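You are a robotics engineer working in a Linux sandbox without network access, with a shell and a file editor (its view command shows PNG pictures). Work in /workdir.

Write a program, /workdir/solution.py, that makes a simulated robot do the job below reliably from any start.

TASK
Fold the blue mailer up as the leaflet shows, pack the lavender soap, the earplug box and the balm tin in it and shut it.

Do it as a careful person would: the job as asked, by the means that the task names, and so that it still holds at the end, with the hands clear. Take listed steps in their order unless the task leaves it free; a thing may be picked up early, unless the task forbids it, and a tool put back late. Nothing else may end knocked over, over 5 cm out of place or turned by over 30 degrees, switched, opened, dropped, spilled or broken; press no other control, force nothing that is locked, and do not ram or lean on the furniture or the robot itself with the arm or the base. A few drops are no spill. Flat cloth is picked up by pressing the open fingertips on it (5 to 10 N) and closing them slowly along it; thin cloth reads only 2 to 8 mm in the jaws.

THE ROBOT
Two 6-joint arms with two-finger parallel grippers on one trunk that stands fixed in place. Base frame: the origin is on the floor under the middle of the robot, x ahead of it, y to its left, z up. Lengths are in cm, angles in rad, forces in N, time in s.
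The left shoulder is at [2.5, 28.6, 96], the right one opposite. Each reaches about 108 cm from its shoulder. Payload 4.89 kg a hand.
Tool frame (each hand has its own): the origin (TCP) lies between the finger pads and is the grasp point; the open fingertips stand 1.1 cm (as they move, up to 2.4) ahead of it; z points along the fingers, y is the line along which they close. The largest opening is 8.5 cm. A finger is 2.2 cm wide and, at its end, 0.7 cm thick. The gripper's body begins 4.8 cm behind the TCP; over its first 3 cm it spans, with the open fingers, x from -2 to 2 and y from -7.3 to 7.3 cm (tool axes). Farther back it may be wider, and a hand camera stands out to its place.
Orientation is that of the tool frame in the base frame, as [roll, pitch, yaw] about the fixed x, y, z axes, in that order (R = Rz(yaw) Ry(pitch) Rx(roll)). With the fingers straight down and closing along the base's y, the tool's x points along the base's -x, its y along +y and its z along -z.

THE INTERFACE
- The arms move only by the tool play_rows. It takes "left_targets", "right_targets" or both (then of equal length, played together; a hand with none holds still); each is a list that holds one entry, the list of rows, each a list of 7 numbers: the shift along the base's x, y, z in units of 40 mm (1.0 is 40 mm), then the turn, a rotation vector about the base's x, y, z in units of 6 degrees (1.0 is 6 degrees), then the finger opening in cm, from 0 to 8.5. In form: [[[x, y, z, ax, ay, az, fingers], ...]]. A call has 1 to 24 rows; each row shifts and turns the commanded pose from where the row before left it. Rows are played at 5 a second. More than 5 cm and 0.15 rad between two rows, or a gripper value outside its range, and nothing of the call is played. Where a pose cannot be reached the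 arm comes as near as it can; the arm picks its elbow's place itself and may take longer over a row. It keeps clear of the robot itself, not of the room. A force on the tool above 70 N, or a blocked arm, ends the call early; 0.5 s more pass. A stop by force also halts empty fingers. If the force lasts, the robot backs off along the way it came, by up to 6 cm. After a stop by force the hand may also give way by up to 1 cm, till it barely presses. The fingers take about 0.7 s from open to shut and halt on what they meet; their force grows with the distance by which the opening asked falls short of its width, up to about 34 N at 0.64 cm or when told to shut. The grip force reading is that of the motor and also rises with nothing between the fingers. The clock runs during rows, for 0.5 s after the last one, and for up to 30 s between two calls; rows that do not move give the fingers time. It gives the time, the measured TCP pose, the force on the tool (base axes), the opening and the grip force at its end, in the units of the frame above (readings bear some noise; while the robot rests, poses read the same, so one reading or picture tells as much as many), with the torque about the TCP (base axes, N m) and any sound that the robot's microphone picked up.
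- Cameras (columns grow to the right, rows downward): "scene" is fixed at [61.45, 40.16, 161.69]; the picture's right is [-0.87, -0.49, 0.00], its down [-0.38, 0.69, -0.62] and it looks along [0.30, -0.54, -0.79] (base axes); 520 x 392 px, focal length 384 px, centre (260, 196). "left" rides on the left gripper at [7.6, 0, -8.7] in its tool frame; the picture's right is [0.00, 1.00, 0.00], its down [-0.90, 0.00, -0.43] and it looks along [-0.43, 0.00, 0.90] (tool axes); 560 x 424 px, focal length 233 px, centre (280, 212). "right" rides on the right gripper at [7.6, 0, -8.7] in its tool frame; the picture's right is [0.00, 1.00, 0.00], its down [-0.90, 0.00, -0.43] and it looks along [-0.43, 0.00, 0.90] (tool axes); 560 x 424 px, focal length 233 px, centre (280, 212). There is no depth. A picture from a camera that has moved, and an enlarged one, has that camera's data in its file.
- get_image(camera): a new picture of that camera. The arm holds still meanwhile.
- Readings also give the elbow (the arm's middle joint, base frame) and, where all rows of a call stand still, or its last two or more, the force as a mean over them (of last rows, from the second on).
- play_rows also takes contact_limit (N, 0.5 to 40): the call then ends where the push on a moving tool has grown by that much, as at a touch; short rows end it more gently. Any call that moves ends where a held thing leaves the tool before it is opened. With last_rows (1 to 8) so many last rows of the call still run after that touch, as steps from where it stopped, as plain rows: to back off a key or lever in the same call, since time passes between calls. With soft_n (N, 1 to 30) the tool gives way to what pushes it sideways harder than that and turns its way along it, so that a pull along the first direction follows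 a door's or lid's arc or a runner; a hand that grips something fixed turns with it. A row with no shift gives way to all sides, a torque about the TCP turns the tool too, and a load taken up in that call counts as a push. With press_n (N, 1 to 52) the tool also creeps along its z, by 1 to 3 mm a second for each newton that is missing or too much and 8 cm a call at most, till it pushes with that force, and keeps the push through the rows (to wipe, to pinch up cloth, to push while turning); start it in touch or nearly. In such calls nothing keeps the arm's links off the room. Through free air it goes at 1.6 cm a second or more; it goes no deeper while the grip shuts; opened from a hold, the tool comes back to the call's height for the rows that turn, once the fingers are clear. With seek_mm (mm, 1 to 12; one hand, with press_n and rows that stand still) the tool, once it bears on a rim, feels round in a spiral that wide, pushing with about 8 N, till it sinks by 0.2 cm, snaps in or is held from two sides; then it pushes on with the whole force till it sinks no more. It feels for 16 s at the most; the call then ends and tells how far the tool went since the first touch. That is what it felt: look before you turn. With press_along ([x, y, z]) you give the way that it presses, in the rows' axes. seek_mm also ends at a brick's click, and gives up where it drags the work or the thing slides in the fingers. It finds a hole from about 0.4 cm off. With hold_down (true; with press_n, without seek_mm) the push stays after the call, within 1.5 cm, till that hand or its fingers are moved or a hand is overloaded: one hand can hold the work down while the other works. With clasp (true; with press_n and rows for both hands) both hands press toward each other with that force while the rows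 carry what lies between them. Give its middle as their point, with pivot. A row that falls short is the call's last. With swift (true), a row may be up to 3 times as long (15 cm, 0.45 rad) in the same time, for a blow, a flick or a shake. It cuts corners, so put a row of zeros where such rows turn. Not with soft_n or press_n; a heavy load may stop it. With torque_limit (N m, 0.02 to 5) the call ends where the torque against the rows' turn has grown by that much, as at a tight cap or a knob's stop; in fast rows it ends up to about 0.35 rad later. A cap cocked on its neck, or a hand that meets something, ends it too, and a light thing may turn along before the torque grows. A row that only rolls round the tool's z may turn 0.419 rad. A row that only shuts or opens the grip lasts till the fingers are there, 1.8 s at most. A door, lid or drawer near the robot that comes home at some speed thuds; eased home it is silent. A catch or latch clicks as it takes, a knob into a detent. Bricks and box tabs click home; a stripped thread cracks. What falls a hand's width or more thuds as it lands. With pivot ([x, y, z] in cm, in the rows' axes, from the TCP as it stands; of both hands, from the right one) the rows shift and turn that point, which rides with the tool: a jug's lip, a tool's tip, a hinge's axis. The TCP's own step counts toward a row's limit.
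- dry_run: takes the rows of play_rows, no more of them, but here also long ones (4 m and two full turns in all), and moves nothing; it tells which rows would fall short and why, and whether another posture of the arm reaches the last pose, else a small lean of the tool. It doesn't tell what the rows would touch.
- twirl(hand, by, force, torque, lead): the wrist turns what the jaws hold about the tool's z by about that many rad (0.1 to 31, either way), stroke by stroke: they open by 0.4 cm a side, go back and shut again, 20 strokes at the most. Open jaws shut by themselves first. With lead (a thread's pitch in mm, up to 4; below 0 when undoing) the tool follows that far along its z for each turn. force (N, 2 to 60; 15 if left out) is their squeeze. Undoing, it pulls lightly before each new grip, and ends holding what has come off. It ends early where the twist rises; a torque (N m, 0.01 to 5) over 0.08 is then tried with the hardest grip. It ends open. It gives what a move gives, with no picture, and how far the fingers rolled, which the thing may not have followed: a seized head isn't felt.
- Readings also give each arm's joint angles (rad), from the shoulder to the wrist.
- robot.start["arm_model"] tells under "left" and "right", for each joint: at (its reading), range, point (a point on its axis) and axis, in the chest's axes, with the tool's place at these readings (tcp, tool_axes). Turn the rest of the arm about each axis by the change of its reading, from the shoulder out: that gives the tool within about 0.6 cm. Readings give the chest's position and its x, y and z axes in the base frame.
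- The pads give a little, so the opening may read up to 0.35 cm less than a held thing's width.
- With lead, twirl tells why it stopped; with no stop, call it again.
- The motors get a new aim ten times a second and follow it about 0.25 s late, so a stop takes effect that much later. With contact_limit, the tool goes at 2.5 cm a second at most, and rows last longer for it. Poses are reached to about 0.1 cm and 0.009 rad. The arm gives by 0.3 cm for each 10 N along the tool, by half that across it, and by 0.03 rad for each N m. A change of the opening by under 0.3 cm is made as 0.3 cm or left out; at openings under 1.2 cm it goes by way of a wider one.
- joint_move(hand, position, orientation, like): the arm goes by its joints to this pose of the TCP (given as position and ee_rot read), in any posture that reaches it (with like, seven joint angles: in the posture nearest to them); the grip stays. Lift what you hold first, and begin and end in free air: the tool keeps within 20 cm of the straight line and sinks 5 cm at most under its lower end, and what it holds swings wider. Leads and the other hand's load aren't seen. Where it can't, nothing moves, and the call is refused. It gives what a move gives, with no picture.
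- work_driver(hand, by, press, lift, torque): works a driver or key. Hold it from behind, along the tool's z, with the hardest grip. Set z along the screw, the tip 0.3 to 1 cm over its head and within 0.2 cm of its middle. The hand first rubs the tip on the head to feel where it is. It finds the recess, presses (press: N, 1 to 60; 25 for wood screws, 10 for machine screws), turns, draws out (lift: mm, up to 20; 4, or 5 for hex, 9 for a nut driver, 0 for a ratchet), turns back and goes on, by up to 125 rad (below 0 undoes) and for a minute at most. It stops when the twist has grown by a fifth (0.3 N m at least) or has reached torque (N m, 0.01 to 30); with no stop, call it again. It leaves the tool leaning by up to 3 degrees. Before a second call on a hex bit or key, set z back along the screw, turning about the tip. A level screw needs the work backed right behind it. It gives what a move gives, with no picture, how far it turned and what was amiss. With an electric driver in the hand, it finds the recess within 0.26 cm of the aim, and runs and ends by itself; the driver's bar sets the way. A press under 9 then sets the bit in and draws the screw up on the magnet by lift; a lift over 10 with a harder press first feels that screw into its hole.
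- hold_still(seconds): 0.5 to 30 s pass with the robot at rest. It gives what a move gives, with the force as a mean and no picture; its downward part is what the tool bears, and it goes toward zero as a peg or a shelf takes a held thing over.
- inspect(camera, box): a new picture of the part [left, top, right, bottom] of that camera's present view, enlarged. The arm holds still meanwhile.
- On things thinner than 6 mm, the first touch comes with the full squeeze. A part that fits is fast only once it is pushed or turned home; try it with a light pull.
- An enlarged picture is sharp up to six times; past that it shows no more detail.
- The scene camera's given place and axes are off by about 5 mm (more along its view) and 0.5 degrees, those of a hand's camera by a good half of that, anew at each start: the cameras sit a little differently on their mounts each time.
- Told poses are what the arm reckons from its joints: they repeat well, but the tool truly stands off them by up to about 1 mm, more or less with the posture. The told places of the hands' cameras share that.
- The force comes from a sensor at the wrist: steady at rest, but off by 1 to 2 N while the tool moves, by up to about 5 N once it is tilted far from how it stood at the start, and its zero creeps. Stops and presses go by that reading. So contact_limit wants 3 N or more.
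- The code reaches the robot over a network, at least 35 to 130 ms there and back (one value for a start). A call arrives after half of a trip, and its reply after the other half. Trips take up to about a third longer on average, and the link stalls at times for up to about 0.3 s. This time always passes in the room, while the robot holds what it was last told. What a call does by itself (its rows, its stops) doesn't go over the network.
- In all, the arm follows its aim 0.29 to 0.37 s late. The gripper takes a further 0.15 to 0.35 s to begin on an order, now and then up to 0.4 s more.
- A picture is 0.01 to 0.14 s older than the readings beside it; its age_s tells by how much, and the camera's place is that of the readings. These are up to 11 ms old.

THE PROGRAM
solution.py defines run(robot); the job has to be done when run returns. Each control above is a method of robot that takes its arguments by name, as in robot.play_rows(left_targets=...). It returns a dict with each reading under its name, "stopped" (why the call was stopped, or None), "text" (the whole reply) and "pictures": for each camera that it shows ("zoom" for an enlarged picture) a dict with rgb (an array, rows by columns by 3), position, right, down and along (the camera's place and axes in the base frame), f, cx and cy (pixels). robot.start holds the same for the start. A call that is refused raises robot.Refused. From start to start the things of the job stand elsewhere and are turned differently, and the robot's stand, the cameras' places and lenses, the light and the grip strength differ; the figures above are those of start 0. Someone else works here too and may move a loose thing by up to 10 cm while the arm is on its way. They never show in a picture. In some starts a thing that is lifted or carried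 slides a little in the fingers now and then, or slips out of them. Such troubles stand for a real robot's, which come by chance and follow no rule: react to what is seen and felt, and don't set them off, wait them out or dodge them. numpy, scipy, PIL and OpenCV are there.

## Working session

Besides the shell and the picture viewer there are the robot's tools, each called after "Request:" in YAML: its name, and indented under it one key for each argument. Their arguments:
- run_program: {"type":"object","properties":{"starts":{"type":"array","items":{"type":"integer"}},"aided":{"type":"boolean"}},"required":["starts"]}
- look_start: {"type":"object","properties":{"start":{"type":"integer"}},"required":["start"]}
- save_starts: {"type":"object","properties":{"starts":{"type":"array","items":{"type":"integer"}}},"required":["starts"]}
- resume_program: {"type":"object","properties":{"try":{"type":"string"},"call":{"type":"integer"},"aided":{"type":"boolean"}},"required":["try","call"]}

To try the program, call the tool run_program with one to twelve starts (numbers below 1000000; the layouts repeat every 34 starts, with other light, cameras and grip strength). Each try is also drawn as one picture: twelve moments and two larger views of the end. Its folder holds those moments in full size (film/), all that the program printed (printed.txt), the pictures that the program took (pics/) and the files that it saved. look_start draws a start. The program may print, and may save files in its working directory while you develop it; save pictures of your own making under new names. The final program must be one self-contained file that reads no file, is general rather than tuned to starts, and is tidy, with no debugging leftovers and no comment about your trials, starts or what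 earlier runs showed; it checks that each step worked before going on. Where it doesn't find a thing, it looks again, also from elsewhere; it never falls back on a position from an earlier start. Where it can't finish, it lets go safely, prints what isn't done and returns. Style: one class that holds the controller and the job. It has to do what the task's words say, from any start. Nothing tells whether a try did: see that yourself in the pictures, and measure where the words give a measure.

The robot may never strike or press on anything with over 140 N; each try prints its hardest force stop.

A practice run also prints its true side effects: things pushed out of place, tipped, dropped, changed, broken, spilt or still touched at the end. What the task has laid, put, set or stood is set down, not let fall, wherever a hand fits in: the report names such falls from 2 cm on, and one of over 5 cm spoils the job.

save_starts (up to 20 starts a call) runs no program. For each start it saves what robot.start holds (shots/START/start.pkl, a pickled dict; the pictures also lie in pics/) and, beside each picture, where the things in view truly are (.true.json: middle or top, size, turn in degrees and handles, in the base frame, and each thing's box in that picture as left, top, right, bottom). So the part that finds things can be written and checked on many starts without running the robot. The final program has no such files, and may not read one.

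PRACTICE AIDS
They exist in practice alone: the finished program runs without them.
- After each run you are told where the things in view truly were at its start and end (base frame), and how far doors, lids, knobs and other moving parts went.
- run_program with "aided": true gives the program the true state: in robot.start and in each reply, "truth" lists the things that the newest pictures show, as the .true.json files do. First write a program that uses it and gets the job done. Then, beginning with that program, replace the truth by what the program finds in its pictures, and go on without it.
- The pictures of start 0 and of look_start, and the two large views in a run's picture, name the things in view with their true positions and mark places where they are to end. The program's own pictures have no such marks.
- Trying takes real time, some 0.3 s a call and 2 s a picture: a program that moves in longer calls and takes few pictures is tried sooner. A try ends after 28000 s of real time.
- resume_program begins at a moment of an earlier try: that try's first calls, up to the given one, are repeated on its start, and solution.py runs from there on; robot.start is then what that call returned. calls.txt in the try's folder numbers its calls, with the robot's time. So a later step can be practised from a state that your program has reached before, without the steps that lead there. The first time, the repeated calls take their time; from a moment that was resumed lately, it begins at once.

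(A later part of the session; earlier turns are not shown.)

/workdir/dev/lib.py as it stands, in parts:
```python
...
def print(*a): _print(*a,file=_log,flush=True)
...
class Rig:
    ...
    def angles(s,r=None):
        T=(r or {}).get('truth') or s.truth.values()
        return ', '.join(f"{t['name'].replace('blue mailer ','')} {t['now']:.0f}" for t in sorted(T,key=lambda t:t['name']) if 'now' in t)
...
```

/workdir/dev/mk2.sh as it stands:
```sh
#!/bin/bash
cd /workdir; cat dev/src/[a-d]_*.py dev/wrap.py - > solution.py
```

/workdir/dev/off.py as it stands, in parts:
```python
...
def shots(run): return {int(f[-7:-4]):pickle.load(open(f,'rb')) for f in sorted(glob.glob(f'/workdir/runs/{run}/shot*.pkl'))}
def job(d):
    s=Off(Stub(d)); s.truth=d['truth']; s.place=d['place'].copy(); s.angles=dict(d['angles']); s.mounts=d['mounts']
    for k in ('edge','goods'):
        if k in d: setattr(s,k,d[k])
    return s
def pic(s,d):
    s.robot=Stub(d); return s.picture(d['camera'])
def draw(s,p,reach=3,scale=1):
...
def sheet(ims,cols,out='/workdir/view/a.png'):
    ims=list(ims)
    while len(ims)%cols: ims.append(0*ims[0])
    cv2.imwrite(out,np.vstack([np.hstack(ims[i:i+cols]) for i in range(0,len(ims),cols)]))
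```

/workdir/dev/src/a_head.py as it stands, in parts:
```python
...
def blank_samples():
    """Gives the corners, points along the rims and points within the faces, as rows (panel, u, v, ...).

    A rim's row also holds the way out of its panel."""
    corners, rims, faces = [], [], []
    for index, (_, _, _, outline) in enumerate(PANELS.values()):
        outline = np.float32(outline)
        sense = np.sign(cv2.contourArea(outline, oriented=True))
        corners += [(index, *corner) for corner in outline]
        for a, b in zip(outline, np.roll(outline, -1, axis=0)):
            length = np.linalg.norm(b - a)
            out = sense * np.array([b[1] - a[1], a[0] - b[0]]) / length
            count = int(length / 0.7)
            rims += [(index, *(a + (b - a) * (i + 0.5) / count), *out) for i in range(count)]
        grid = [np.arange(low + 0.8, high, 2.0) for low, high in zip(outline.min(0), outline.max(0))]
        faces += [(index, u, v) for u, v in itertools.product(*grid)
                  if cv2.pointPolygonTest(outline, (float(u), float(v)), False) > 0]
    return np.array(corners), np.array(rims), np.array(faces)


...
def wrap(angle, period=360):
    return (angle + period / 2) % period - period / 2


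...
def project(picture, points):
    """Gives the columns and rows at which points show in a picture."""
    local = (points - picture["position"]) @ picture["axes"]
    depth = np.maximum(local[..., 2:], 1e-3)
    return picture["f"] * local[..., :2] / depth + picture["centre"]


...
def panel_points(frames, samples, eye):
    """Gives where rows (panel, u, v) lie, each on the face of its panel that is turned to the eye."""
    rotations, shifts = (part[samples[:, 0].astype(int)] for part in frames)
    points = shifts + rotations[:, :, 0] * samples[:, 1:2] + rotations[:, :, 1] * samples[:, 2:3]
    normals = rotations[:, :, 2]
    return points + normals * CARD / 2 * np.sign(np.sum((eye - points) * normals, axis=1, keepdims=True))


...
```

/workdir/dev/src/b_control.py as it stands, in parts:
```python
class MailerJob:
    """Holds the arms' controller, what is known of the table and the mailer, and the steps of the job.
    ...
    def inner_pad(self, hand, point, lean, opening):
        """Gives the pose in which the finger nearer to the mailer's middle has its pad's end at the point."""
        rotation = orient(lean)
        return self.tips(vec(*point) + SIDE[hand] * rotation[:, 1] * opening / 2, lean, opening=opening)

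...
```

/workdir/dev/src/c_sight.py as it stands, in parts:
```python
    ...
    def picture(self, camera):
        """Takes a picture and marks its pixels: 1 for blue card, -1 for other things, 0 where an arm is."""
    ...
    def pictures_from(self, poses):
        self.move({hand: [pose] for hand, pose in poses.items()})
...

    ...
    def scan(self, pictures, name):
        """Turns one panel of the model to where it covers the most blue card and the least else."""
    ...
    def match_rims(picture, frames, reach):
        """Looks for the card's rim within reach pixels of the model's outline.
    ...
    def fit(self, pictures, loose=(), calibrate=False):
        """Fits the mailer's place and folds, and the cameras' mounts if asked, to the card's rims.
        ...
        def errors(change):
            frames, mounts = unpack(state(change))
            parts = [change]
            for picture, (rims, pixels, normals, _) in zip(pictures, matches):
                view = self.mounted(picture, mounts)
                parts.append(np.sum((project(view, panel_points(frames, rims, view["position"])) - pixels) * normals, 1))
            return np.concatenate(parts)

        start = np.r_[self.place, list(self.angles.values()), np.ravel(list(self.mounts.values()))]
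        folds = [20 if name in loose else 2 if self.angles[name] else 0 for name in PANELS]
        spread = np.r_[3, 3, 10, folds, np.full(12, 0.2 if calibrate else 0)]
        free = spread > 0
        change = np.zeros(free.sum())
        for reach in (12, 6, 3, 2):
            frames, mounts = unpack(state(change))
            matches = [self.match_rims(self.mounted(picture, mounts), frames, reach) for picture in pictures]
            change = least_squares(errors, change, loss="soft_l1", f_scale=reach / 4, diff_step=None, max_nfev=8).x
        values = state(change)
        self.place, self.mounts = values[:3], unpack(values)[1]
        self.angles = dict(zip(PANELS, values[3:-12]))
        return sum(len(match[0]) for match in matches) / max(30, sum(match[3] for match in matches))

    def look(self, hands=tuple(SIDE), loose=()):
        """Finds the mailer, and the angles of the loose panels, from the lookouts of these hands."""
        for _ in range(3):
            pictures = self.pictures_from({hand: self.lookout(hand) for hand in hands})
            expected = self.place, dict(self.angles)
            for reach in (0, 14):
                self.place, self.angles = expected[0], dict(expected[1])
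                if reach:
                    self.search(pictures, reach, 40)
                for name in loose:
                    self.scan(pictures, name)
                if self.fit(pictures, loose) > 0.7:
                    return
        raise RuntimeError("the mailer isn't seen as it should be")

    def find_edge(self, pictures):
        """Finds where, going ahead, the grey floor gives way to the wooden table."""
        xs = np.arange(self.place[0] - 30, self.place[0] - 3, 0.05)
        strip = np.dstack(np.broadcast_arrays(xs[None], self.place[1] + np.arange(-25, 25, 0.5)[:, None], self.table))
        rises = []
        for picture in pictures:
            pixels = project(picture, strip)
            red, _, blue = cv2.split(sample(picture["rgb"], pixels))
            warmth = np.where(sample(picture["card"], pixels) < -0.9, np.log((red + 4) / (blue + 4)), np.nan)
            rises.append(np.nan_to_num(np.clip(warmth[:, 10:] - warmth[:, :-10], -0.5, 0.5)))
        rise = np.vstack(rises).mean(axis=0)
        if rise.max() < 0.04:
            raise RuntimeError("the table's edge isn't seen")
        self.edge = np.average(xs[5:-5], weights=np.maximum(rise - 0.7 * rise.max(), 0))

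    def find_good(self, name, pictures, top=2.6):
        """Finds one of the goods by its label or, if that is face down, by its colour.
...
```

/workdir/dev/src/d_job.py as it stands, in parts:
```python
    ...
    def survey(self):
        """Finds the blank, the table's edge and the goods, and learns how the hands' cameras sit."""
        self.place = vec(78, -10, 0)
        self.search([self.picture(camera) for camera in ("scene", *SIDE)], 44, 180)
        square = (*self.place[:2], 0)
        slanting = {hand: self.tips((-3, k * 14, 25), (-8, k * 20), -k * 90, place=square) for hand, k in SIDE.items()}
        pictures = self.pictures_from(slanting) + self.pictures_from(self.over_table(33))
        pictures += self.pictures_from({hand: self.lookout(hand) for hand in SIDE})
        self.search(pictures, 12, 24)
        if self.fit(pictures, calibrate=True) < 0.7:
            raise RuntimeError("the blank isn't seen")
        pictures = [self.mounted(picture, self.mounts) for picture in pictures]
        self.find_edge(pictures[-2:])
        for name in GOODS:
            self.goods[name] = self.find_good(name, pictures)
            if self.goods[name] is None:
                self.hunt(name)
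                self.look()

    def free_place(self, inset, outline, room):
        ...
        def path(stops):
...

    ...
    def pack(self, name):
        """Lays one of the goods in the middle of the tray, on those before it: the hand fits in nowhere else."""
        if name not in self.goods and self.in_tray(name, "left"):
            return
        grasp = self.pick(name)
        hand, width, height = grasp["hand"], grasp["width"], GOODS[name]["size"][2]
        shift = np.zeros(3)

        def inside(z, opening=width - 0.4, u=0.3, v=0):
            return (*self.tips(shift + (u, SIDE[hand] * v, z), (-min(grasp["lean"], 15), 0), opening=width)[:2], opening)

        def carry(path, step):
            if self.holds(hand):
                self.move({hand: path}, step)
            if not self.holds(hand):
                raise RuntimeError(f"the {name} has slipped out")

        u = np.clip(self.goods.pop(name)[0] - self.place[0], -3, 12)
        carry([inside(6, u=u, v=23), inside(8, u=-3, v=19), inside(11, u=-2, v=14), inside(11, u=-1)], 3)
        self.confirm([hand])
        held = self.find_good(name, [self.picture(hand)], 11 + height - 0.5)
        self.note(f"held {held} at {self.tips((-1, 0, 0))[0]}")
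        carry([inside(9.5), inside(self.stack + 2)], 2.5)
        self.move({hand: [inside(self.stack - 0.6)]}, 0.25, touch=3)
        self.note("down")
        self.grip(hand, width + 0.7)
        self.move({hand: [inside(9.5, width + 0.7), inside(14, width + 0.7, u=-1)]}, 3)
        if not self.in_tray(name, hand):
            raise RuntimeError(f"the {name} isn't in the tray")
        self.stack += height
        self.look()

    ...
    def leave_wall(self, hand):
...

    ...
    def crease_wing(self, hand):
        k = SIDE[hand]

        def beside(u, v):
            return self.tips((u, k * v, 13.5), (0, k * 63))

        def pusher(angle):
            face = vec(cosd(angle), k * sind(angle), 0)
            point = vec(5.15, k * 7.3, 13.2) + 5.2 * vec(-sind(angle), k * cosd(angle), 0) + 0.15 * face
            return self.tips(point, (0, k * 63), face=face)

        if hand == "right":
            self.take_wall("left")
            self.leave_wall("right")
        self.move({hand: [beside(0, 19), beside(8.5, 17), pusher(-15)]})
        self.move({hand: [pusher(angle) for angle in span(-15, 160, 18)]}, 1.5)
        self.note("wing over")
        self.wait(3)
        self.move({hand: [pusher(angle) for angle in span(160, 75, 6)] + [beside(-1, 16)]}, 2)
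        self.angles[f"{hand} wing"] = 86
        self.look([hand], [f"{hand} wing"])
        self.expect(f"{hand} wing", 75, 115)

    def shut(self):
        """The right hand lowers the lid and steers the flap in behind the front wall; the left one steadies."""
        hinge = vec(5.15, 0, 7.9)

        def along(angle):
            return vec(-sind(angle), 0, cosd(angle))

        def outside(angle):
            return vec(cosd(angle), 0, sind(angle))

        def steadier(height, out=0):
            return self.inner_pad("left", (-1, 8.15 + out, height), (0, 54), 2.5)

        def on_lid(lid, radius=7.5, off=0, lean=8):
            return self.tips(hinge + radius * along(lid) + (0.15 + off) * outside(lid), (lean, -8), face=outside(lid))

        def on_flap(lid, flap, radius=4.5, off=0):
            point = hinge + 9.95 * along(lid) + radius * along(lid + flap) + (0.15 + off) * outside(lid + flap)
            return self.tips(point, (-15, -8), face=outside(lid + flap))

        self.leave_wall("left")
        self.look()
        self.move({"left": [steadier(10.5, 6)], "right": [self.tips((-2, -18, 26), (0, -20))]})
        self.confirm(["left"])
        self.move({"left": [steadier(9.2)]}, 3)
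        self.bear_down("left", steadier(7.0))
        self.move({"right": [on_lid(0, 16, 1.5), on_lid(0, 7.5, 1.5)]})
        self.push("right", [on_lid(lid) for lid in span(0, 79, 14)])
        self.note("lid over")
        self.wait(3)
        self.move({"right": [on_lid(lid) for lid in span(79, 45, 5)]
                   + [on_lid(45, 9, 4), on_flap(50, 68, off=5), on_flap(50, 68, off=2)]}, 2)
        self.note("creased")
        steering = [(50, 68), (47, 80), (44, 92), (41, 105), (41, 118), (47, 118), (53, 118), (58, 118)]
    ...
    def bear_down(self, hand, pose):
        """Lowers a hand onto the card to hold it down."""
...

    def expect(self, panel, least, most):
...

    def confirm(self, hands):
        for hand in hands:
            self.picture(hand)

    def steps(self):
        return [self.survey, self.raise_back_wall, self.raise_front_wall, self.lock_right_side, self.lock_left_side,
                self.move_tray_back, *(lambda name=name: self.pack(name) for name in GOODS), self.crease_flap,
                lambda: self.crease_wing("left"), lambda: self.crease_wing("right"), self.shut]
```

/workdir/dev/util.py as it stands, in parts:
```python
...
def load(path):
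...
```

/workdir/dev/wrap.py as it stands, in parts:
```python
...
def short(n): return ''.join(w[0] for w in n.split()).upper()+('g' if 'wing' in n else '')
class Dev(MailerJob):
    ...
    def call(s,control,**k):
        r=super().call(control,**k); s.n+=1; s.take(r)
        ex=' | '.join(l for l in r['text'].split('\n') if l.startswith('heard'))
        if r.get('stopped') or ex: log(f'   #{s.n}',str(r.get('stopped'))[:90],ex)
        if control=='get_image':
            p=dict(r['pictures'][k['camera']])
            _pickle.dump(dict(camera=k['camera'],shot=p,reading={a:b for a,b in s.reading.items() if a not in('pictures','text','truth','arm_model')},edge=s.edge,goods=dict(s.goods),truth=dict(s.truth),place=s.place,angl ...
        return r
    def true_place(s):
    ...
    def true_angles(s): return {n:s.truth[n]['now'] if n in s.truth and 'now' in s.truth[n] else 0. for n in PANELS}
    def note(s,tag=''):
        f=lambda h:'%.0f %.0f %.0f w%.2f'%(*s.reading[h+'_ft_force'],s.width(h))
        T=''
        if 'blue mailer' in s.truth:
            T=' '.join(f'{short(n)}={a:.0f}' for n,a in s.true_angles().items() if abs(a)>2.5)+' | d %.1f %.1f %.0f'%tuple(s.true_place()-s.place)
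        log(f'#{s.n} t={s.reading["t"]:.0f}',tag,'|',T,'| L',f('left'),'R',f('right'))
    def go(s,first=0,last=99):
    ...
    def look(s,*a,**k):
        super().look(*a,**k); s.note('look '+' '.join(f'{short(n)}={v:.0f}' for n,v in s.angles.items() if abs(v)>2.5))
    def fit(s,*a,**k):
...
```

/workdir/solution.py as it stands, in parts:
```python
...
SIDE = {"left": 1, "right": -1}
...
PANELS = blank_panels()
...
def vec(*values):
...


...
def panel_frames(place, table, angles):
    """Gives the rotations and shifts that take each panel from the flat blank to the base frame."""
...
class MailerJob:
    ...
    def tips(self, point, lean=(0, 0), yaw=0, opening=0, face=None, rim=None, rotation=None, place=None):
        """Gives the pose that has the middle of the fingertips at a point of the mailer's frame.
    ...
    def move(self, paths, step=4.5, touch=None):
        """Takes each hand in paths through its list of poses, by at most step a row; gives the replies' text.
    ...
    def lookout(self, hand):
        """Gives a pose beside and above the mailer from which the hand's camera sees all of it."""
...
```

```bash
cd /workdir && python3 - <<'E'
p='dev/src/c_sight.py'; s=open(p).read()
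s=s.replace('''        self.angles = dict(zip(PANELS, values[3:-12]))
''','''        self.angles.update({name: angle for name, angle in zip(PANELS, values[3:-12]) if name in loose})
''')
s=s.replace('''    def look(self, hands=tuple(SIDE), loose=()):
        """Finds the mailer, and the angles of the loose panels, from the lookouts of these hands."""
        for _ in range(3):
            pictures = self.pictures_from({hand: self.lookout(hand) for hand in hands})
            expected''','''    def look(self, hands=tuple(SIDE), loose=(), more=()):
        """Finds the mailer, and the angles of the loose panels, from these hands' lookouts and in more pictures."""
        for _ in range(3):
            pictures = [*self.pictures_from({hand: self.lookout(hand) for hand in hands}), *more]
            more, expected''').replace("more, expected = self.place, dict(self.angles)","more, expected = (), (self.place, dict(self.angles))")
s=s.replace('''    def find_edge(''','''    def confirm(self, hands):
        """Makes sure, just before these hands set to, that the mailer is still as it was seen."""
        frames = panel_frames(self.place, self.table, self.angles.values())
        matches = [self.match_rims(self.picture(hand), frames, 7) for hand in hands]
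        self.note("confirm %d/%d" % (sum(len(match[0]) for match in matches), sum(match[3] for match in matches)))
        if sum(len(match[0]) for match in matches) < 0.72 * sum(match[3] for match in matches):
            raise RuntimeError("the mailer has been moved")

    def find_edge(''')
open(p,'w').write(s)
p='dev/src/d_job.py'; s=open(p).read()
s=s.replace('''    def confirm(self, hands):
        for hand in hands:
            self.picture(hand)

''','')
s=s.replace('''        held = self.find_good(name, [self.picture(hand)], 11 + height - 0.5)
        self.note(f"held {held} at {self.tips((-1, 0, 0))[0]}")
        carry([inside(9.5), inside(self.stack + 2)], 2.5)
        self.move({hand: [inside(self.stack - 0.6)]}, 0.25, touch=3)
''','''        carry([inside(10)], 2.5)
        self.move({hand: [inside(self.stack + 1.8)]}, 0.5, touch=4)
        if not self.reading["stopped"]:
            self.move({hand: [inside(self.stack - 0.6)]}, 0.25, touch=3)
''')
s=s.replace('''        shift = np.zeros(3)
''','').replace("self.tips(shift + (u, SIDE[hand] * v, z)","self.tips((u, SIDE[hand] * v, z)")
s=s.replace('''        self.angles[f"{hand} wing"] = 86
        self.look([hand], [f"{hand} wing"])
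''','''        self.angles[f"{hand} wing"] = 86
        self.move({hand: [self.tips((-2, k * 18, 26), (0, k * 30))]})
        self.look([hand], [f"{hand} wing"], self.pictures_from({hand: self.tips((0, k * 6, 25), (0, k * 15))}))
''')
open(p,'w').write(s)
E
cat > dev/res.sh <<'E'
#!/bin/bash
# res.sh run shot first [last]  -> solution.py that takes the state of that picture and runs these steps
cd /workdir
python3 - "$@" <<'P' | dev/mk2.sh
import sys,pickle
run,k,first=sys.argv[1],int(sys.argv[2]),int(sys.argv[3]); last=int(sys.argv[4]) if len(sys.argv)>4 else 99
d=pickle.load(open(f'/workdir/runs/{run}/shot{k:03d}.pkl','rb'))
L=lambda a:[round(float(x),4) for x in a]
print('def run(robot):\n    s=Dev(robot)')
print(f'    s.place=vec(*{L(d["place"])}); s.edge={float(d["edge"])}; s.angles={ {n:round(float(a),1) for n,a in d["angles"].items()} }; s.stack={d.get("stack",5.5)}; s.locked={d.get("locked",set())}')
print(f'    s.mounts={{h:vec(*m) for h,m in { {h:L(m) for h,m in d["mounts"].items()} }.items()}}')
print(f'    s.goods={{h:vec(*m) for h,m in { {h:L(m) for h,m in d["goods"].items()} }.items()}}')
print(f'    s.look(); s.go({first},{last})')
P
E
chmod +x dev/res.sh; sed -i 's/edge=s.edge,goods/edge=s.edge,stack=s.stack,locked=set(s.locked),goods/' dev/wrap.py
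dev/res.sh 032_start4 197 9; tail -7 solution.py | cut -c1-200; sed -n 195,199p runs/032_start4/calls.txt | cut -c1-100
```

```text
        r=super().fit(*a,**k); log('   share %.2f'%r); return r
def run(robot):
    s=Dev(robot)
    s.place=vec(*[65.113, -3.8191, -0.2767]); s.edge=57.053077352033576; s.angles={'base': 0.0, 'front wall': 90.2, 'back wall': 88.0, 'lid': 3.3, 'flap': 0.0, 'left front ear': 89.7, 'left back ear':
    s.mounts={h:vec(*m) for h,m in {'left': [-0.0592, 0.0679, -0.5982, 0.2278, -0.0614, -0.2004], 'right': [0.0148, -0.2122, 0.1818, 0.0721, -0.1621, 0.099]}.items()}
    s.goods={h:vec(*m) for h,m in {}.items()}
    s.look(); s.go(9,99)
195 395.4 s play_rows
196 395.5 s get_image
197 395.5 s get_image
198 400.4 s play_rows
199 400.4 s get_image
```

Request:
resume_program:
  try: "032_start4"
  call: 197
  aided: true

```text
start 4: the program ran to its end; ended at 461 s after 33 calls; force stops 0; side effects: post right side is still touched; post right inner is still touched; picture: runs/033_start4/film.png
truly, at the start (base frame, cm): blue mailer middle [73.1, -2.4, 74.1], turned -81.0 degrees; lavender soap middle [77.5, 28.1, 75.8], turned 64.0 degrees; blue mailer inside top [73.5, -2.4, 74.3], turned -81.0 degrees; earplug box middle [69.7, 32.0, 75.7], turned 64.0 degrees; balm tin middle [86.1, -35.5, 75.7], turned -44.0 degrees; blue mailer right front ear middle [66.0, -14.0, 74.1], turned to -0.0 degrees (shut 90.0, open 0.0); blue mailer right wall top middle [75.7, -18.6, 74.1], turned to 0.0 degrees (shut 90.0, open 0.0); blue mailer right outer wall middle [75.0, -14.5, 74.1], turned to -0.0 degrees (shut 90.0, open 0.0); blue mailer left inner wall middle [69.8, 17.8, 74.2], turned to -0.0 degrees (shut 90.0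, open 0.0); blue mailer front wall middle [64.2, -3.9, 74.1], turned to 0.0 degrees (shut 90.0, open 0.0); blue mailer right inner wall middle [76.4, -22.7, 74.1], turned to 0.0 degrees (shut 90.0, open 0.0); long cork mat middle [73.8, 30.0, 74.4], turned 154.0 degrees; blue mailer left wall top middle [70.4, 13.7, 74.2], turned to 0.0 degrees (shut 90.0, open 0.0); blue mailer left front ear middle [62.7, 6.3, 74.1], turned to -0.0 degrees (shut 90.0, open 0.0); blue mailer left outer wall middle [71.1, 9.6, 74.2], turned to 0.0 degrees (shut 90.0, open 0.0); blue mailer right back ear middle [83.5, -11.2, 74.1], turned to -0.0 degrees (shut 90.0, open 0.0)
truly, at the end (base frame, cm): blue mailer middle [65.1, -3.7, 74.2], turned -91.0 degrees; lavender soap middle [65.1, -3.7, 75.2], turned -1.0 degrees; blue mailer inside top [65.5, -3.8, 74.3], turned -91.0 degrees; earplug box middle [65.3, -3.6, 76.9], turned -1.0 degrees; balm tin middle [65.3, -3.9, 78.6], turned -45.0 degrees; blue mailer right wall top middle [65.0, -11.7, 81.8], turned to 91.6 degrees (shut 90.0, open 0.0); blue mailer right front ear middle [62.2, -11.7, 77.8], turned to 89.5 degrees (shut 90.0, open 0.0); blue mailer right inner wall middle [65.0, -11.4, 78.1], turned to 88.7 degrees (shut 90.0, open 0.0); blue mailer right outer wall middle [65.0, -12.1, 78.0], turned to 89.9 degrees (shut 90.0, open 0.0); blue mailer front wall middle [60.0, -3.7, 78.0], turned to 90.2 degrees (shut 90.0, open 0.0); blue mailer right lid wing middle [70.3, -13.8, 86.7], turned to 0.0 degrees (shut 90.0, open 0.0); blue mailer back wall middle [70.3, -3.8, 78.0], turned to 89.8 degrees (shut 90.0, open 0.0); blue mailer lid middle [70.4, -3.8, 86.8], turned to -1.3 degrees (shut 90.0, open 0.0); blue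 mailer tuck flap middle [67.2, -3.8, 93.0], turned to 72.4 degrees (shut 90.0, open 0.0); blue mailer left wall top middle [65.2, 4.3, 81.9], turned to 88.5 degrees (shut 90.0, open 0.0); blue mailer left inner wall middle [65.2, 3.9, 78.1], turned to 90.9 degrees (shut 90.0, open 0.0)
truly, parts that move: blue mailer right front ear turns from 90 (shut) to 0 (open) degrees: -0 at the start, -3.5 to 172 on the way, 89.5 at the end; blue mailer right wall top turns from 90 (shut) to 0 (open) degrees: 0 at the start, 0 to 97.5 on the way, 91.6 at the end; blue mailer right outer wall turns from 90 (shut) to 0 (open) degrees: -0 at the start, -0 to 90.5 on the way, 89.9 at the end; blue mailer left inner wall turns from 90 (shut) to 0 (open) degrees: -0 at the start, -0 to 99.8 on the way, 90.9 at the end; blue mailer front wall turns from 90 (shut) to 0 (open) degrees: 0 at the start, -6.7 to 136.5 on the way, 90.2 at the end; blue mailer right inner wall turns from 90 (shut) to 0 (open) degrees: 0 at the start, 0 to 99.9 on the way, 88.7 at the end; blue mailer left wall top turns from 90 (shut) to 0 (open) degrees: 0 at the start, 0 to 99.3 on the way, 88.5 at the end; blue mailer left front ear turns from 90 (shut) to 0 (open) degrees: -0 at the start, -3.5 to 163.4 on the way, 89.6 at the end
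```

```bash
cd /workdir; python3 - <<'E'
p='dev/wrap.py'; s=open(p).read()
s=s.replace("T=' '.join(f'{short(n)}={a:.0f}' for n,a in s.true_angles().items() if abs(a)>2.5)","A={n:a for n,a in s.true_angles().items() if abs(a)>2.5 and not(len(s.locked)==2 and abs(a-90)<4.5 and n not in('lid','flap') and 'wing' not in n)}\n            T=' '.join(f'{short(n)}={a:.0f}' for n,a in A.items())")
s=s.replace("for n,v in s.angles.items() if abs(v)>2.5))","for n,v in s.angles.items() if abs(v)>2.5 and v!=90))")
open(p,'w').write(s)
E
tail -22 runs/033_start4/log.txt | cut -c1-260; python3 - <<'E'
import sys; sys.path.insert(0,'/workdir/dev')
from off import *
ims=[]
D=shots('033_start4'); print(list(D))
for k in list(D)[-5:-3]:
    d=D[k]; s=job(d); p=pic(s,d); s.place=s.true_place(); s.angles=s.true_angles(); ims.append(draw(s,p,3,1.5))
sheet(ims,2)
E
```

```text
   share 0.98
#21 t=439 look FW=90 BW=88 L=4 F=75 LFE=90 LBE=90 LOW=89 LWT=90 LIW=90 RFE=84 RBE=83 ROW=88 RWT=90 RIW=90 | FW=90 BW=90 F=75 LFE=90 LOW=90 LWT=88 LIW=91 RFE=90 RBE=90 ROW=90 RWT=92 RIW=89 | d 0.1 -0.1 1 | L 1 -2 -2 w0.00 R -2 -2 3 w0.97
#21 t=439 done | FW=90 BW=90 F=75 LFE=90 LOW=90 LWT=88 LIW=91 RFE=90 RBE=90 ROW=90 RWT=92 RIW=89 | d 0.1 -0.1 1 | L 1 -2 -2 w0.00 R -2 -2 3 w0.97
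== step 10 <lambda> #21
#23 t=448 wing over | FW=90 BW=90 L=-3 F=75 LFE=90 LWg=150 LOW=90 LWT=88 LIW=91 RFE=90 RBE=90 ROW=90 RWT=92 RIW=88 | d 0.2 -0.1 -0 | L -1 2 -2 w0.00 R -1 -3 3 w0.97
   share 0.94
#30 t=460 look FW=90 BW=88 L=4 F=75 LFE=90 LBE=90 LWg=194 LOW=89 LWT=90 LIW=90 RFE=84 RBE=83 ROW=88 RWT=90 RIW=90 | FW=90 BW=90 F=72 LFE=90 LWg=85 LOW=90 LWT=88 LIW=91 RFE=90 RBE=90 ROW=90 RWT=92 RIW=89 | d 0.1 0.0 0 | L 1 -2 -3 w0.00 R -2 -2 3 w0.97
Traceback (most recent call last):
  File "solution.py", line 1168, in go
    log(f'== step {i} {getattr(step,"__name__","")} #{s.n}'); step(); s.note('done')
                                                              ~~~~^^
  File "solution.py", line 1128, in <lambda>
    lambda: self.crease_wing("left"), lambda: self.crease_wing("right"), self.shut]
            ~~~~~~~~~~~~~~~~^^^^^^^^
  File "solution.py", line 1062, in crease_wing
    self.expect(f"{hand} wing", 75, 115)
    ~~~~~~~~~~~^^^^^^^^^^^^^^^^^^^^^^^^^
  File "solution.py", line 1123, in expect
    raise RuntimeError(f"the {panel} stands at {self.angles[panel]:.0f} degrees")
RuntimeError: the left wing stands at 194 degrees

#30 t=460 FAILED | FW=90 BW=90 F=72 LFE=90 LWg=85 LOW=90 LWT=88 LIW=91 RFE=90 RBE=90 ROW=90 RWT=92 RIW=89 | d 0.1 0.0 0 | L 1 -2 -3 w0.00 R -2 -2 3 w0.97
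[2, 3, 5, 21, 28, 30, 31, 32, 33]
```

View /workdir/view/a.png

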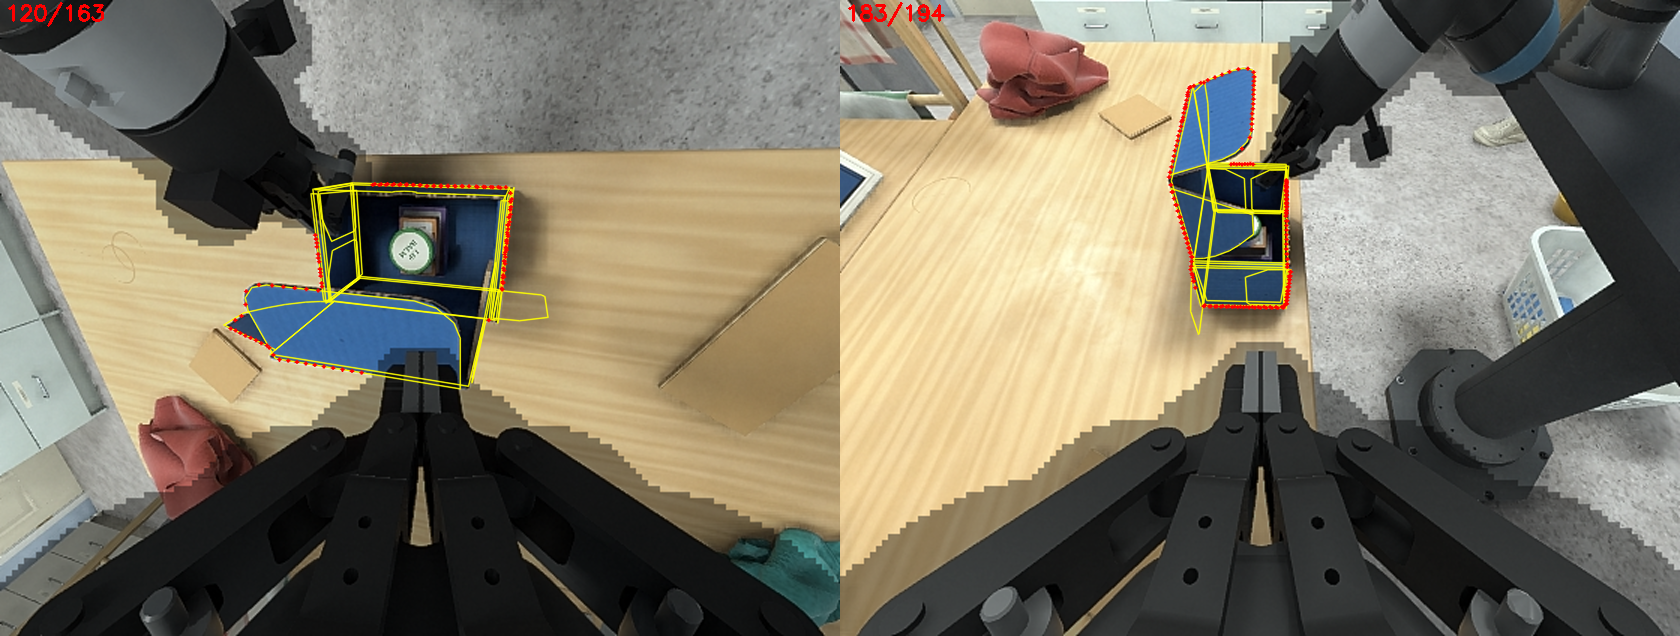

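```bash
cd /workdir && python3 - <<'E'
p='dev/src/a_head.py'; s=open(p).read()
s=s.replace('''    for index, (_, _, _, outline) in enumerate(PANELS.values()):''','''    for index, (parent, _, away, outline) in enumerate(PANELS.values()):''')
s=s.replace('''            count = int(length / 0.7)
''','''            count = 0 if parent and out @ away < -0.999 else int(length / 0.7)
''')
s=s.replace("points along the rims and points within","points along the outer rims and points within")
open(p,'w').write(s)
p='dev/src/c_sight.py'; s=open(p).read()
s=s.replace('''                parts.append(np.sum((project(view, panel_points(frames, rims, view["position"])) - pixels) * normals, 1))
''','''                off = np.sum((project(view, panel_points(frames, rims, view["position"])) - pixels) * normals, axis=1)
                parts.append(off / (1 + (3 * off / reach) ** 2) ** 0.25)
''')
s=s.replace('''least_squares(errors, change, loss="soft_l1", f_scale=reach / 4, diff_step=None, max_nfev=8).x''','''least_squares(errors, change, max_nfev=8).x''')
open(p,'w').write(s)
E
dev/res.sh 032_start4 197 9; cat > dev/looks.py <<'E'
import sys,time; sys.path.insert(0,'/workdir/dev')
from off import *
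def test(run,ks,loose):
    D=shots(run); d=D[ks[-1]]; s=job(d); P=[pic(s,D[k]) for k in ks]; t=time.time()
    for n in loose: s.scan(P,n)
    sc={n:s.angles[n] for n in loose}
    sh=S.MailerJob.fit(s,P,loose); A=s.true_angles()
    print(run,ks,'share %.2f'%sh,s.true_place()-s.place,{n:(round(sc[n]),round(s.angles[n],1),round(A[n],1)) for n in loose},'%.1fs'%(time.time()-t))
if __name__=='__main__':
    r='032_start4'
    test(r,(31,32),()); test(r,(47,48),('back wall','lid')); test(r,(61,62),('front wall',)); test(r,(86,),('front wall','back wall')); test(r,(106,),()); test(r,(124,125),()); test(r,(215,),('flap','lid')); test(r,(221,),('left wing',)); test('033_start4',(28,30),('left wing',))
    test('032_start21',(211,),('left wing',))
E
python3 dev/looks.py
```

```text
032_start4 (31, 32) share 1.00 [-0.01 -0.03  0.07] {} 0.1s
032_start4 (47, 48) share 0.99 [-0.01 -0.03 -0.37] {'back wall': (75, np.float64(72.9), 73.6), 'lid': (0, np.float64(2.6), 1.0)} 0.2s
032_start4 (61, 62) share 0.97 [ 0.   -0.05  0.04] {'front wall': (80, np.float64(79.8), 79.6)} 0.1s
032_start4 (86,) share 0.95 [-0.11 -0.01  0.29] {'front wall': (100, np.float64(96.3), 92.4), 'back wall': (85, np.float64(88.0), 87.9)} 0.2s
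032_start4 (106,) share 0.95 [ 0.02 -0.13  0.22] {} 0.2s
032_start4 (124, 125) share 0.96 [-0.02 -0.1   0.17] {} 0.3s
032_start4 (215,) share 0.96 [ 0.04 -0.1  -0.22] {'flap': (80, np.float64(76.0), 74.8), 'lid': (5, np.float64(1.1), 1.5)} 0.3s
032_start4 (221,) share 0.99 [ 0.04 -0.14  0.13] {'left wing': (100, np.float64(100.0), 86.4)} 0.4s
033_start4 (28, 30) share 0.92 [ 0.11 -0.08  0.3 ] {'left wing': (80, np.float64(80.0), 85.3)} 0.4s
032_start21 (211,) share 0.97 [ 0.18 -0.02 -0.06] {'left wing': (105, np.float64(105.0), 84.9)} 0.4s
```

```bash
cd /workdir && sed -i 's/self.expect(f"{hand} wing", 75, 115)/self.expect(f"{hand} wing", 72, 125)/' dev/src/d_job.py && dev/res.sh 032_start4 197 9 && sed -i "s/'right front ear': [0-9.]*, 'right back ear': [0-9.]*/'right front ear': 90, 'right back ear': 90/; s/s.locked=set()/s.locked={'left','right'}/" solution.py; tail -5 solution.py | cut -c1-100
```

```text
    s=Dev(robot)
    s.place=vec(*[65.113, -3.8191, -0.2767]); s.edge=57.053077352033576; s.angles={'base': 0.0, 'fro
    s.mounts={h:vec(*m) for h,m in {'left': [-0.0592, 0.0679, -0.5982, 0.2278, -0.0614, -0.2004], 'r
    s.goods={h:vec(*m) for h,m in {}.items()}
    s.look(); s.go(9,99)
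```

Request:
resume_program:
  try: "032_start4"
  call: 197
  aided: true

```text
start 4: the program ran to its end; ended at 554 s after 72 calls; force stops 0; side effects: none; picture: runs/034_start4/film.png
truly, at the start (base frame, cm): blue mailer middle [73.1, -2.4, 74.1], turned -81.0 degrees; lavender soap middle [77.5, 28.1, 75.8], turned 64.0 degrees; blue mailer inside top [73.5, -2.4, 74.3], turned -81.0 degrees; earplug box middle [69.7, 32.0, 75.7], turned 64.0 degrees; balm tin middle [86.1, -35.5, 75.7], turned -44.0 degrees; blue mailer right front ear middle [66.0, -14.0, 74.1], turned to -0.0 degrees (shut 90.0, open 0.0); blue mailer right wall top middle [75.7, -18.6, 74.1], turned to 0.0 degrees (shut 90.0, open 0.0); blue mailer right outer wall middle [75.0, -14.5, 74.1], turned to -0.0 degrees (shut 90.0, open 0.0); blue mailer left inner wall middle [69.8, 17.8, 74.2], turned to -0.0 degrees (shut 90.0, open 0.0); blue mailer front wall middle [64.2, -3.9, 74.1], turned to 0.0 degrees (shut 90.0, open 0.0); blue mailer right inner wall middle [76.4, -22.7, 74.1], turned to 0.0 degrees (shut 90.0, open 0.0); long cork mat middle [73.8, 30.0, 74.4], turned 154.0 degrees; blue mailer left wall top middle [70.4, 13.7, 74.2], turned to 0.0 degrees (shut 90.0, open 0.0); blue mailer left front ear middle [62.7, 6.3, 74.1], turned to -0.0 degrees (shut 90.0, open 0.0); blue mailer left outer wall middle [71.1, 9.6, 74.2], turned to 0.0 degrees (shut 90.0, open 0.0); blue mailer right back ear middle [83.5, -11.2, 74.1], turned to -0.0 degrees (shut 90.0, open 0.0)
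truly, at the end (base frame, cm): blue mailer middle [68.8, -4.4, 74.1], turned -90.0 degrees; lavender soap middle [68.6, -4.3, 75.2], turned 0.0 degrees; earplug box middle [68.7, -4.3, 76.9], turned 0.0 degrees; balm tin middle [68.7, -4.5, 78.6], turned -45.0 degrees; blue mailer right lid wing middle [68.5, -11.7, 83.4], turned to 88.5 degrees (shut 90.0, open 0.0); blue mailer right wall top middle [68.8, -12.4, 81.8], turned to 94.2 degrees (shut 90.0, open 0.0); blue mailer left lid wing middle [68.6, 2.9, 83.4], turned to 88.5 degrees (shut 90.0, open 0.0); blue mailer left wall top middle [68.8, 3.6, 81.8], turned to 91.5 degrees (shut 90.0, open 0.0); long cork mat middle [73.8, 30.0, 74.4], turned 154.0 degrees; blue mailer right outer wall middle [68.8, -12.8, 78.0], turned to 89.7 degrees (shut 90.0, open 0.0); blue mailer right inner wall middle [68.8, -12.0, 78.0], turned to 85.2 degrees (shut 90.0, open 0.0); blue mailer tuck flap middle [64.1, -4.4, 87.3], turned to 76.6 degrees (shut 90.0, open 0.0); blue mailer left outer wall middle [68.8, 3.9, 78.0], turned to 89.7 degrees (shut 90.0, open 0.0); blue mailer lid middle [70.5, -4.4, 85.5], turned to 43.5 degrees (shut 90.0, open 0.0); small cork mat middle [86.1, -35.5, 74.4], turned 46.0 degrees; blue mailer front wall middle [63.7, -4.4, 78.0], turned to 90.2 degrees (shut 90.0, open 0.0)
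truly, parts that move: blue mailer right front ear turns from 90 (shut) to 0 (open) degrees: -0 at the start, -0 to 90 on the way, 89.5 at the end; blue mailer right wall top turns from 90 (shut) to 0 (open) degrees: 0 at the start, 0 to 94.9 on the way, 94.2 at the end; blue mailer right outer wall turns from 90 (shut) to 0 (open) degrees: -0 at the start, -0 to 90.3 on the way, 89.7 at the end; blue mailer left inner wall turns from 90 (shut) to 0 (open) degrees: -0 at the start, -0 to 91.6 on the way, 88 at the end; blue mailer front wall turns from 90 (shut) to 0 (open) degrees: 0 at the start, 0 to 90.3 on the way, 90.2 at the end; blue mailer right inner wall turns from 90 (shut) to 0 (open) degrees: 0 at the start, 0 to 89 on the way, 85.2 at the end; blue mailer left wall top turns from 90 (shut) to 0 (open) degrees: 0 at the start, 0 to 91.5 on the way, 91.5 at the end; blue mailer left front ear turns from 90 (shut) to 0 (open) degrees: -0 at the start, -0 to 90 on the way, 89.5 at the end
```

```bash
cd /workdir; grep -v "share" runs/034_start4/log.txt | tail -42 | cut -c1-220; grep -n "def shut" -A48 dev/steps.py
```

```text
#3 t=396 look FW=90 BW=88 L=3 LFE=90 LBE=90 LOW=89 LWT=90 ROW=88 RWT=90 |  | d -0.0 -0.1 0 | L 1 -2 -2 w0.00 R -1 -0 -1 w0.00
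== step 9 crease_flap #3
#5 t=402 confirm 47/50 |  | d -0.0 -0.1 0 | L 1 -2 -2 w0.00 R -1 -2 -0 w3.00
#11 t=414 flap turned | F=80 | d 0.1 0.2 0 | L -1 -4 -2 w0.32 R 1 2 2 w0.97
#17 t=429 flap over | L=5 F=130 | d -0.0 0.1 0 | L -0 -2 2 w0.00 R -1 -2 5 w0.97
#21 t=439 look FW=90 BW=88 L=3 F=75 LFE=90 LBE=90 LOW=89 LWT=90 ROW=88 RWT=90 | F=75 | d -0.0 -0.1 0 | L 1 -2 -2 w0.00 R 1 -2 2 w0.97
#21 t=439 done | F=75 | d -0.0 -0.1 0 | L 1 -2 -2 w0.00 R 1 -2 2 w0.97
== step 10 <lambda> #21
#23 t=448 wing over | L=-3 F=75 LWg=150 | d 0.1 -0.1 -1 | L -0 2 -2 w0.00 R -2 -4 4 w0.97
#30 t=460 look FW=90 BW=88 L=3 F=75 LFE=90 LBE=90 LWg=80 LOW=89 LWT=90 ROW=88 RWT=90 | F=72 LWg=85 | d 0.1 0.0 1 | L 1 -2 -2 w0.00 R 1 -2 4 w0.97
#30 t=460 done | F=72 LWg=85 | d 0.1 0.0 1 | L 1 -2 -2 w0.00 R 1 -2 4 w0.97
== step 11 <lambda> #30
#32 t=465 confirm 49/53 | F=72 LWg=85 | d 0.1 0.0 1 | L -0 -1 -0 w3.00 R -1 -1 3 w0.97
#39 t=482 wing over | L=-4 F=72 LWg=85 RWg=150 | d 0.1 -0.1 1 | L -0 2 3 w1.01 R -3 -5 0 w0.00
#46 t=497 look FW=90 BW=88 L=3 F=75 LFE=90 LBE=90 LWg=80 LOW=89 LWT=90 RWg=80 ROW=88 RWT=90 | F=69 LWg=85 RWg=86 | d 0.0 -0.0 -1 | L 1 -2 2 w0.97 R -1 -0 -1 w0.00
#46 t=497 done | F=69 LWg=85 RWg=86 | d 0.0 -0.0 -1 | L 1 -2 2 w0.97 R -1 -0 -1 w0.00
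== step 12 shut #46
#51 t=505 look FW=90 BW=88 L=3 F=75 LFE=90 LBE=90 LWg=80 LOW=89 LWT=90 RWg=80 ROW=88 RWT=90 | F=69 LWg=85 RWg=86 | d -0.1 -0.1 0 | L 1 -2 -2 w0.00 R -1 -0 -0 w0.00
#53 t=509 confirm 86/110 | F=69 LWg=85 RWg=86 | d -0.1 -0.1 0 | L 1 -2 -2 w2.49 R -1 0 -0 w0.00
#55 t=512 held | F=69 LWg=85 RWg=86 | d -0.1 -0.1 0 | L -4 -2 18 w2.72 R -1 0 0 w0.00
#57 t=520 lid over | L=72 F=69 LWg=89 RWg=88 RWT=95 | d -1.7 -0.6 -10 | L -3 -7 16 w2.75 R 0 2 3 w0.00
#59 t=528 creased | L=43 F=69 LWg=88 RWg=88 | d -1.7 -0.6 -10 | L -2 -2 16 w2.72 R -0 -1 0 w0.00
#60 t=532 steered | L=48 F=131 LWg=89 RWg=89 RIW=85 | d -1.6 -0.6 -10 | L 0 -3 15 w2.72 R -2 -0 1 w0.00
#61 t=535 tucked | L=50 F=85 LWg=89 RWg=89 RIW=85 | d 3.5 -0.8 1 | L 1 -2 -2 w2.49 R -1 1 2 w0.00
#63 t=539 pressed | L=67 F=93 LWg=89 RWg=89 RIW=85 | d 3.7 -0.8 1 | L 1 -2 -2 w2.49 R -0 0 1 w0.00
#69 t=552 look FW=90 BW=88 L=44 LFE=90 LBE=90 LOW=89 LWT=90 ROW=88 RWT=90 | L=44 F=77 LWg=88 RWg=88 RIW=85 | d -0.0 -0.0 0 | L 1 -2 -3 w0.00 R -2 -0 -1 w0.00
Traceback (most recent call last):
  File "solution.py", line 1170, in go
    log(f'== step {i} {getattr(step,"__name__","")} #{s.n}'); step(); s.note('done')
                                                              ~~~~^^
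  File "solution.py", line 1112, in shut
    self.expect("lid", 84, 98)
    ~~~~~~~~~~~^^^^^^^^^^^^^^^
  File "solution.py", line 1124, in expect
    raise RuntimeError(f"the {panel} stands at {self.angles[panel]:.0f} degrees")
RuntimeError: the lid stands at 44 degrees

#69 t=552 FAILED | L=44 F=77 LWg=88 RWg=88 RIW=85 | d -0.0 -0.0 0 | L 1 -2 -3 w0.00 R -2 -0 -1 w0.00
161:    def shut(s,W):
162-        H=OTHER[W]; k=SG[W]
163-        s.move(**{H:[s.steady(H,10.5,6),s.steady(H,9.2)]},step=3); s.move(**{H:[s.steady(H,7.0)]},step=0.4); s.note('steadied')
164-        hinge=A(5.15,0,7.9); along=lambda a:A(-sind(a),0,cosd(a)); outer=lambda a:A(cosd(a),0,sind(a))
165-        def lid(l,a=7.5,lift=0,lean=8): return s.at(hinge+a*along(l)+(0.15+lift)*outer(l),(lean,k*8),n=outer(l))
166-        def flap(l,f,r=4.5,lift=0): return s.at(hinge+9.95*along(l)+r*along(l+f)+(0.15+lift)*outer(l+f),(-15,k*8),n=outer(l+f))
167-        def go(way,tag,limit=12):
168-            r=s.move(**{W:way},step=1,contact_limit=limit); s.say(r,W,tag)
169-            if r['stopped']: raise Abort(r['stopped'])
170-        s.move(**{W:[s.at((-2,k*18,24),(0,k*20)),lid(0,16,1.5),lid(0,7.5,1.5)]}); s.note('behind lid')
171-        for a,b in [(0,30),(30,60),(60,79)]: go([lid(l) for l in span(a,b,5)],b)
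172-        s.wait(3)
173-        s.move(**{W:[lid(l) for l in span(79,45,5)]+[lid(45,9,4),flap(50,68,4.5,5),flap(50,68,4.5,2)]},step=2); s.note('creased'); s.see((0,0,8),14)
174-        for way in [[(50,68),(47,80)],[(44,92),(41,105),(41,118)],[(47,118),(53,118),(58,118)]]: go([flap(*a) for a in way],way[-1])
175-        s.see((0,0,8),14)
176-        s.move(**{W:[flap(58,108),flap(56,95),flap(56,95,-2,2),lid(56,8,3),lid(56,8,1)]},step=1.5); s.note('tucked'); s.see((0,0,8),14)
177-        for a,b in [(56,75),(75,85),(85,89)]: go([lid(l,8,0,4) for l in span(a,b,3)],b)
178-        for d in (0,-0.3,-0.6): go([lid(90,8,d,2)],d,25)
179-        s.wait(5)
180-        s.move(**{W:[lid(90,8,6,2)]},step=1); s.note('off'); s.move(**{H:[s.steady(H,9.2),s.steady(H,12,6)],W:[s.at((-5,k*20,20),(0,k*20))]}); s.wait(10); s.note('end')
```

```bash
cd /workdir && python3 - <<'E'
p='dev/src/d_job.py'; s=open(p).read()
s=s.replace('''            return self.inner_pad("left", (-1, 8.15 + out, height), (0, 54), 2.5)
''','''            return self.tips((-0.3, 8.9 + out, height), (0, 28), -90, opening=6.3)
''')
s=s.replace('''            return self.tips(hinge + radius * along(lid) + (0.15 + off) * outside(lid), (lean, -8), face=outside(lid))
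''','''            return self.tips(hinge + radius * along(lid) + (0.15 + off) * outside(lid), (lean, -12), face=outside(lid))
''')
s=s.replace("hinge = vec(5.15, 0, 7.9)","hinge = vec(5.15, 1.5, 7.9)")
s=s.replace("return self.tips(point, (-15, -8), face=outside(lid + flap))","return self.tips(point, (-15, -12), face=outside(lid + flap))")
s=s.replace('''[steadier(10.5, 6)], "right"''','''[steadier(14, 6)], "right"''')
s=s.replace('''self.bear_down("left", steadier(7.0))''','''self.bear_down("left", steadier(6.9))''')
s=s.replace('''        self.leave_wall("left")
        self.look()
        self.move({"left": [steadier(14''','''        self.look()
        self.move({"left": [steadier(14''')
s=s.replace('''        self.expect(f"{hand} wing", 72, 125)
''','''        self.expect(f"{hand} wing", 72, 125)
        if hand == "right":
            self.leave_wall("left")
''')
open(p,'w').write(s)
E
dev/res.sh 034_start4 51 12; sed -n 245,250p runs/034_start4/calls.txt; head -3 runs/034_start4/calls.txt; sed -n 48,53p runs/034_start4/calls.txt; wc -l runs/034_start4/calls.txt
```

```text
245 501.4 s play_rows
246 505.1 s play_rows
247 505.1 s get_image
248 505.2 s get_image
249 509.1 s play_rows
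250 509.2 s get_image
1 0.1 s get_image
2 0.1 s get_image
3 0.2 s get_image
48 79.8 s get_image
49 84.0 s play_rows
50 84.0 s get_image
51 84.1 s get_image
52 85.2 s play_rows
53 86.8 s play_rows
269 runs/034_start4/calls.txt
```

Request:
resume_program:
  try: "034_start4"
  call: 248
  aided: true

```text
start 4: the program ran to its end; ended at 524 s after 16 calls; force stops 0; side effects: post lid is still touched; picture: runs/035_start4/film.png
truly, at the start (base frame, cm): blue mailer middle [73.1, -2.4, 74.1], turned -81.0 degrees; lavender soap middle [77.5, 28.1, 75.8], turned 64.0 degrees; blue mailer inside top [73.5, -2.4, 74.3], turned -81.0 degrees; earplug box middle [69.7, 32.0, 75.7], turned 64.0 degrees; balm tin middle [86.1, -35.5, 75.7], turned -44.0 degrees; blue mailer right front ear middle [66.0, -14.0, 74.1], turned to -0.0 degrees (shut 90.0, open 0.0); blue mailer right wall top middle [75.7, -18.6, 74.1], turned to 0.0 degrees (shut 90.0, open 0.0); blue mailer right outer wall middle [75.0, -14.5, 74.1], turned to -0.0 degrees (shut 90.0, open 0.0); blue mailer left inner wall middle [69.8, 17.8, 74.2], turned to -0.0 degrees (shut 90.0, open 0.0); blue mailer front wall middle [64.2, -3.9, 74.1], turned to 0.0 degrees (shut 90.0, open 0.0); blue mailer right inner wall middle [76.4, -22.7, 74.1], turned to 0.0 degrees (shut 90.0, open 0.0); long cork mat middle [73.8, 30.0, 74.4], turned 154.0 degrees; blue mailer left wall top middle [70.4, 13.7, 74.2], turned to 0.0 degrees (shut 90.0, open 0.0); blue mailer left front ear middle [62.7, 6.3, 74.1], turned to -0.0 degrees (shut 90.0, open 0.0); blue mailer left outer wall middle [71.1, 9.6, 74.2], turned to 0.0 degrees (shut 90.0, open 0.0); blue mailer right back ear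 middle [83.5, -11.2, 74.1], turned to -0.0 degrees (shut 90.0, open 0.0)
truly, at the end (base frame, cm): balm tin middle [61.3, -4.4, 78.6], turned -51.0 degrees; blue mailer left wall top middle [62.9, 3.7, 81.9], turned to 88.9 degrees (shut 90.0, open 0.0); blue mailer left lid wing middle [64.1, 2.9, 86.1], turned to 85.3 degrees (shut 90.0, open 0.0); blue mailer lid middle [65.9, -4.8, 86.7], turned to 10.4 degrees (shut 90.0, open 0.0); blue mailer left outer wall middle [63.0, 4.0, 78.0], turned to 89.7 degrees (shut 90.0, open 0.0); blue mailer tuck flap middle [61.5, -4.2, 92.2], turned to 69.0 degrees (shut 90.0, open 0.0); blue mailer back wall middle [67.0, -4.9, 78.0], turned to 91.0 degrees (shut 90.0, open 0.0); blue mailer front wall middle [56.8, -3.6, 78.0], turned to 90.2 degrees (shut 90.0, open 0.0); blue mailer right inner wall middle [61.0, -11.9, 78.1], turned to 86.5 degrees (shut 90.0, open 0.0); long cork mat middle [73.8, 30.0, 74.4], turned 154.0 degrees; small cork mat middle [86.1, -35.5, 74.4], turned 46.0 degrees
truly, parts that move: blue mailer right front ear turns from 90 (shut) to 0 (open) degrees: -0 at the start, -0 to 90 on the way, 89.5 at the end; blue mailer right wall top turns from 90 (shut) to 0 (open) degrees: 0 at the start, 0 to 93 on the way, 93 at the end; blue mailer right outer wall turns from 90 (shut) to 0 (open) degrees: -0 at the start, -0 to 90.3 on the way, 89.7 at the end; blue mailer left inner wall turns from 90 (shut) to 0 (open) degrees: -0 at the start, -0 to 91.6 on the way, 90.5 at the end; blue mailer front wall turns from 90 (shut) to 0 (open) degrees: 0 at the start, 0 to 90.3 on the way, 90.2 at the end; blue mailer right inner wall turns from 90 (shut) to 0 (open) degrees: 0 at the start, 0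 to 89 on the way, 86.5 at the end; blue mailer left wall top turns from 90 (shut) to 0 (open) degrees: 0 at the start, 0 to 89.7 on the way, 88.9 at the end; blue mailer left front ear turns from 90 (shut) to 0 (open) degrees: -0 at the start, -0 to 90 on the way, 89.7 at the end
```

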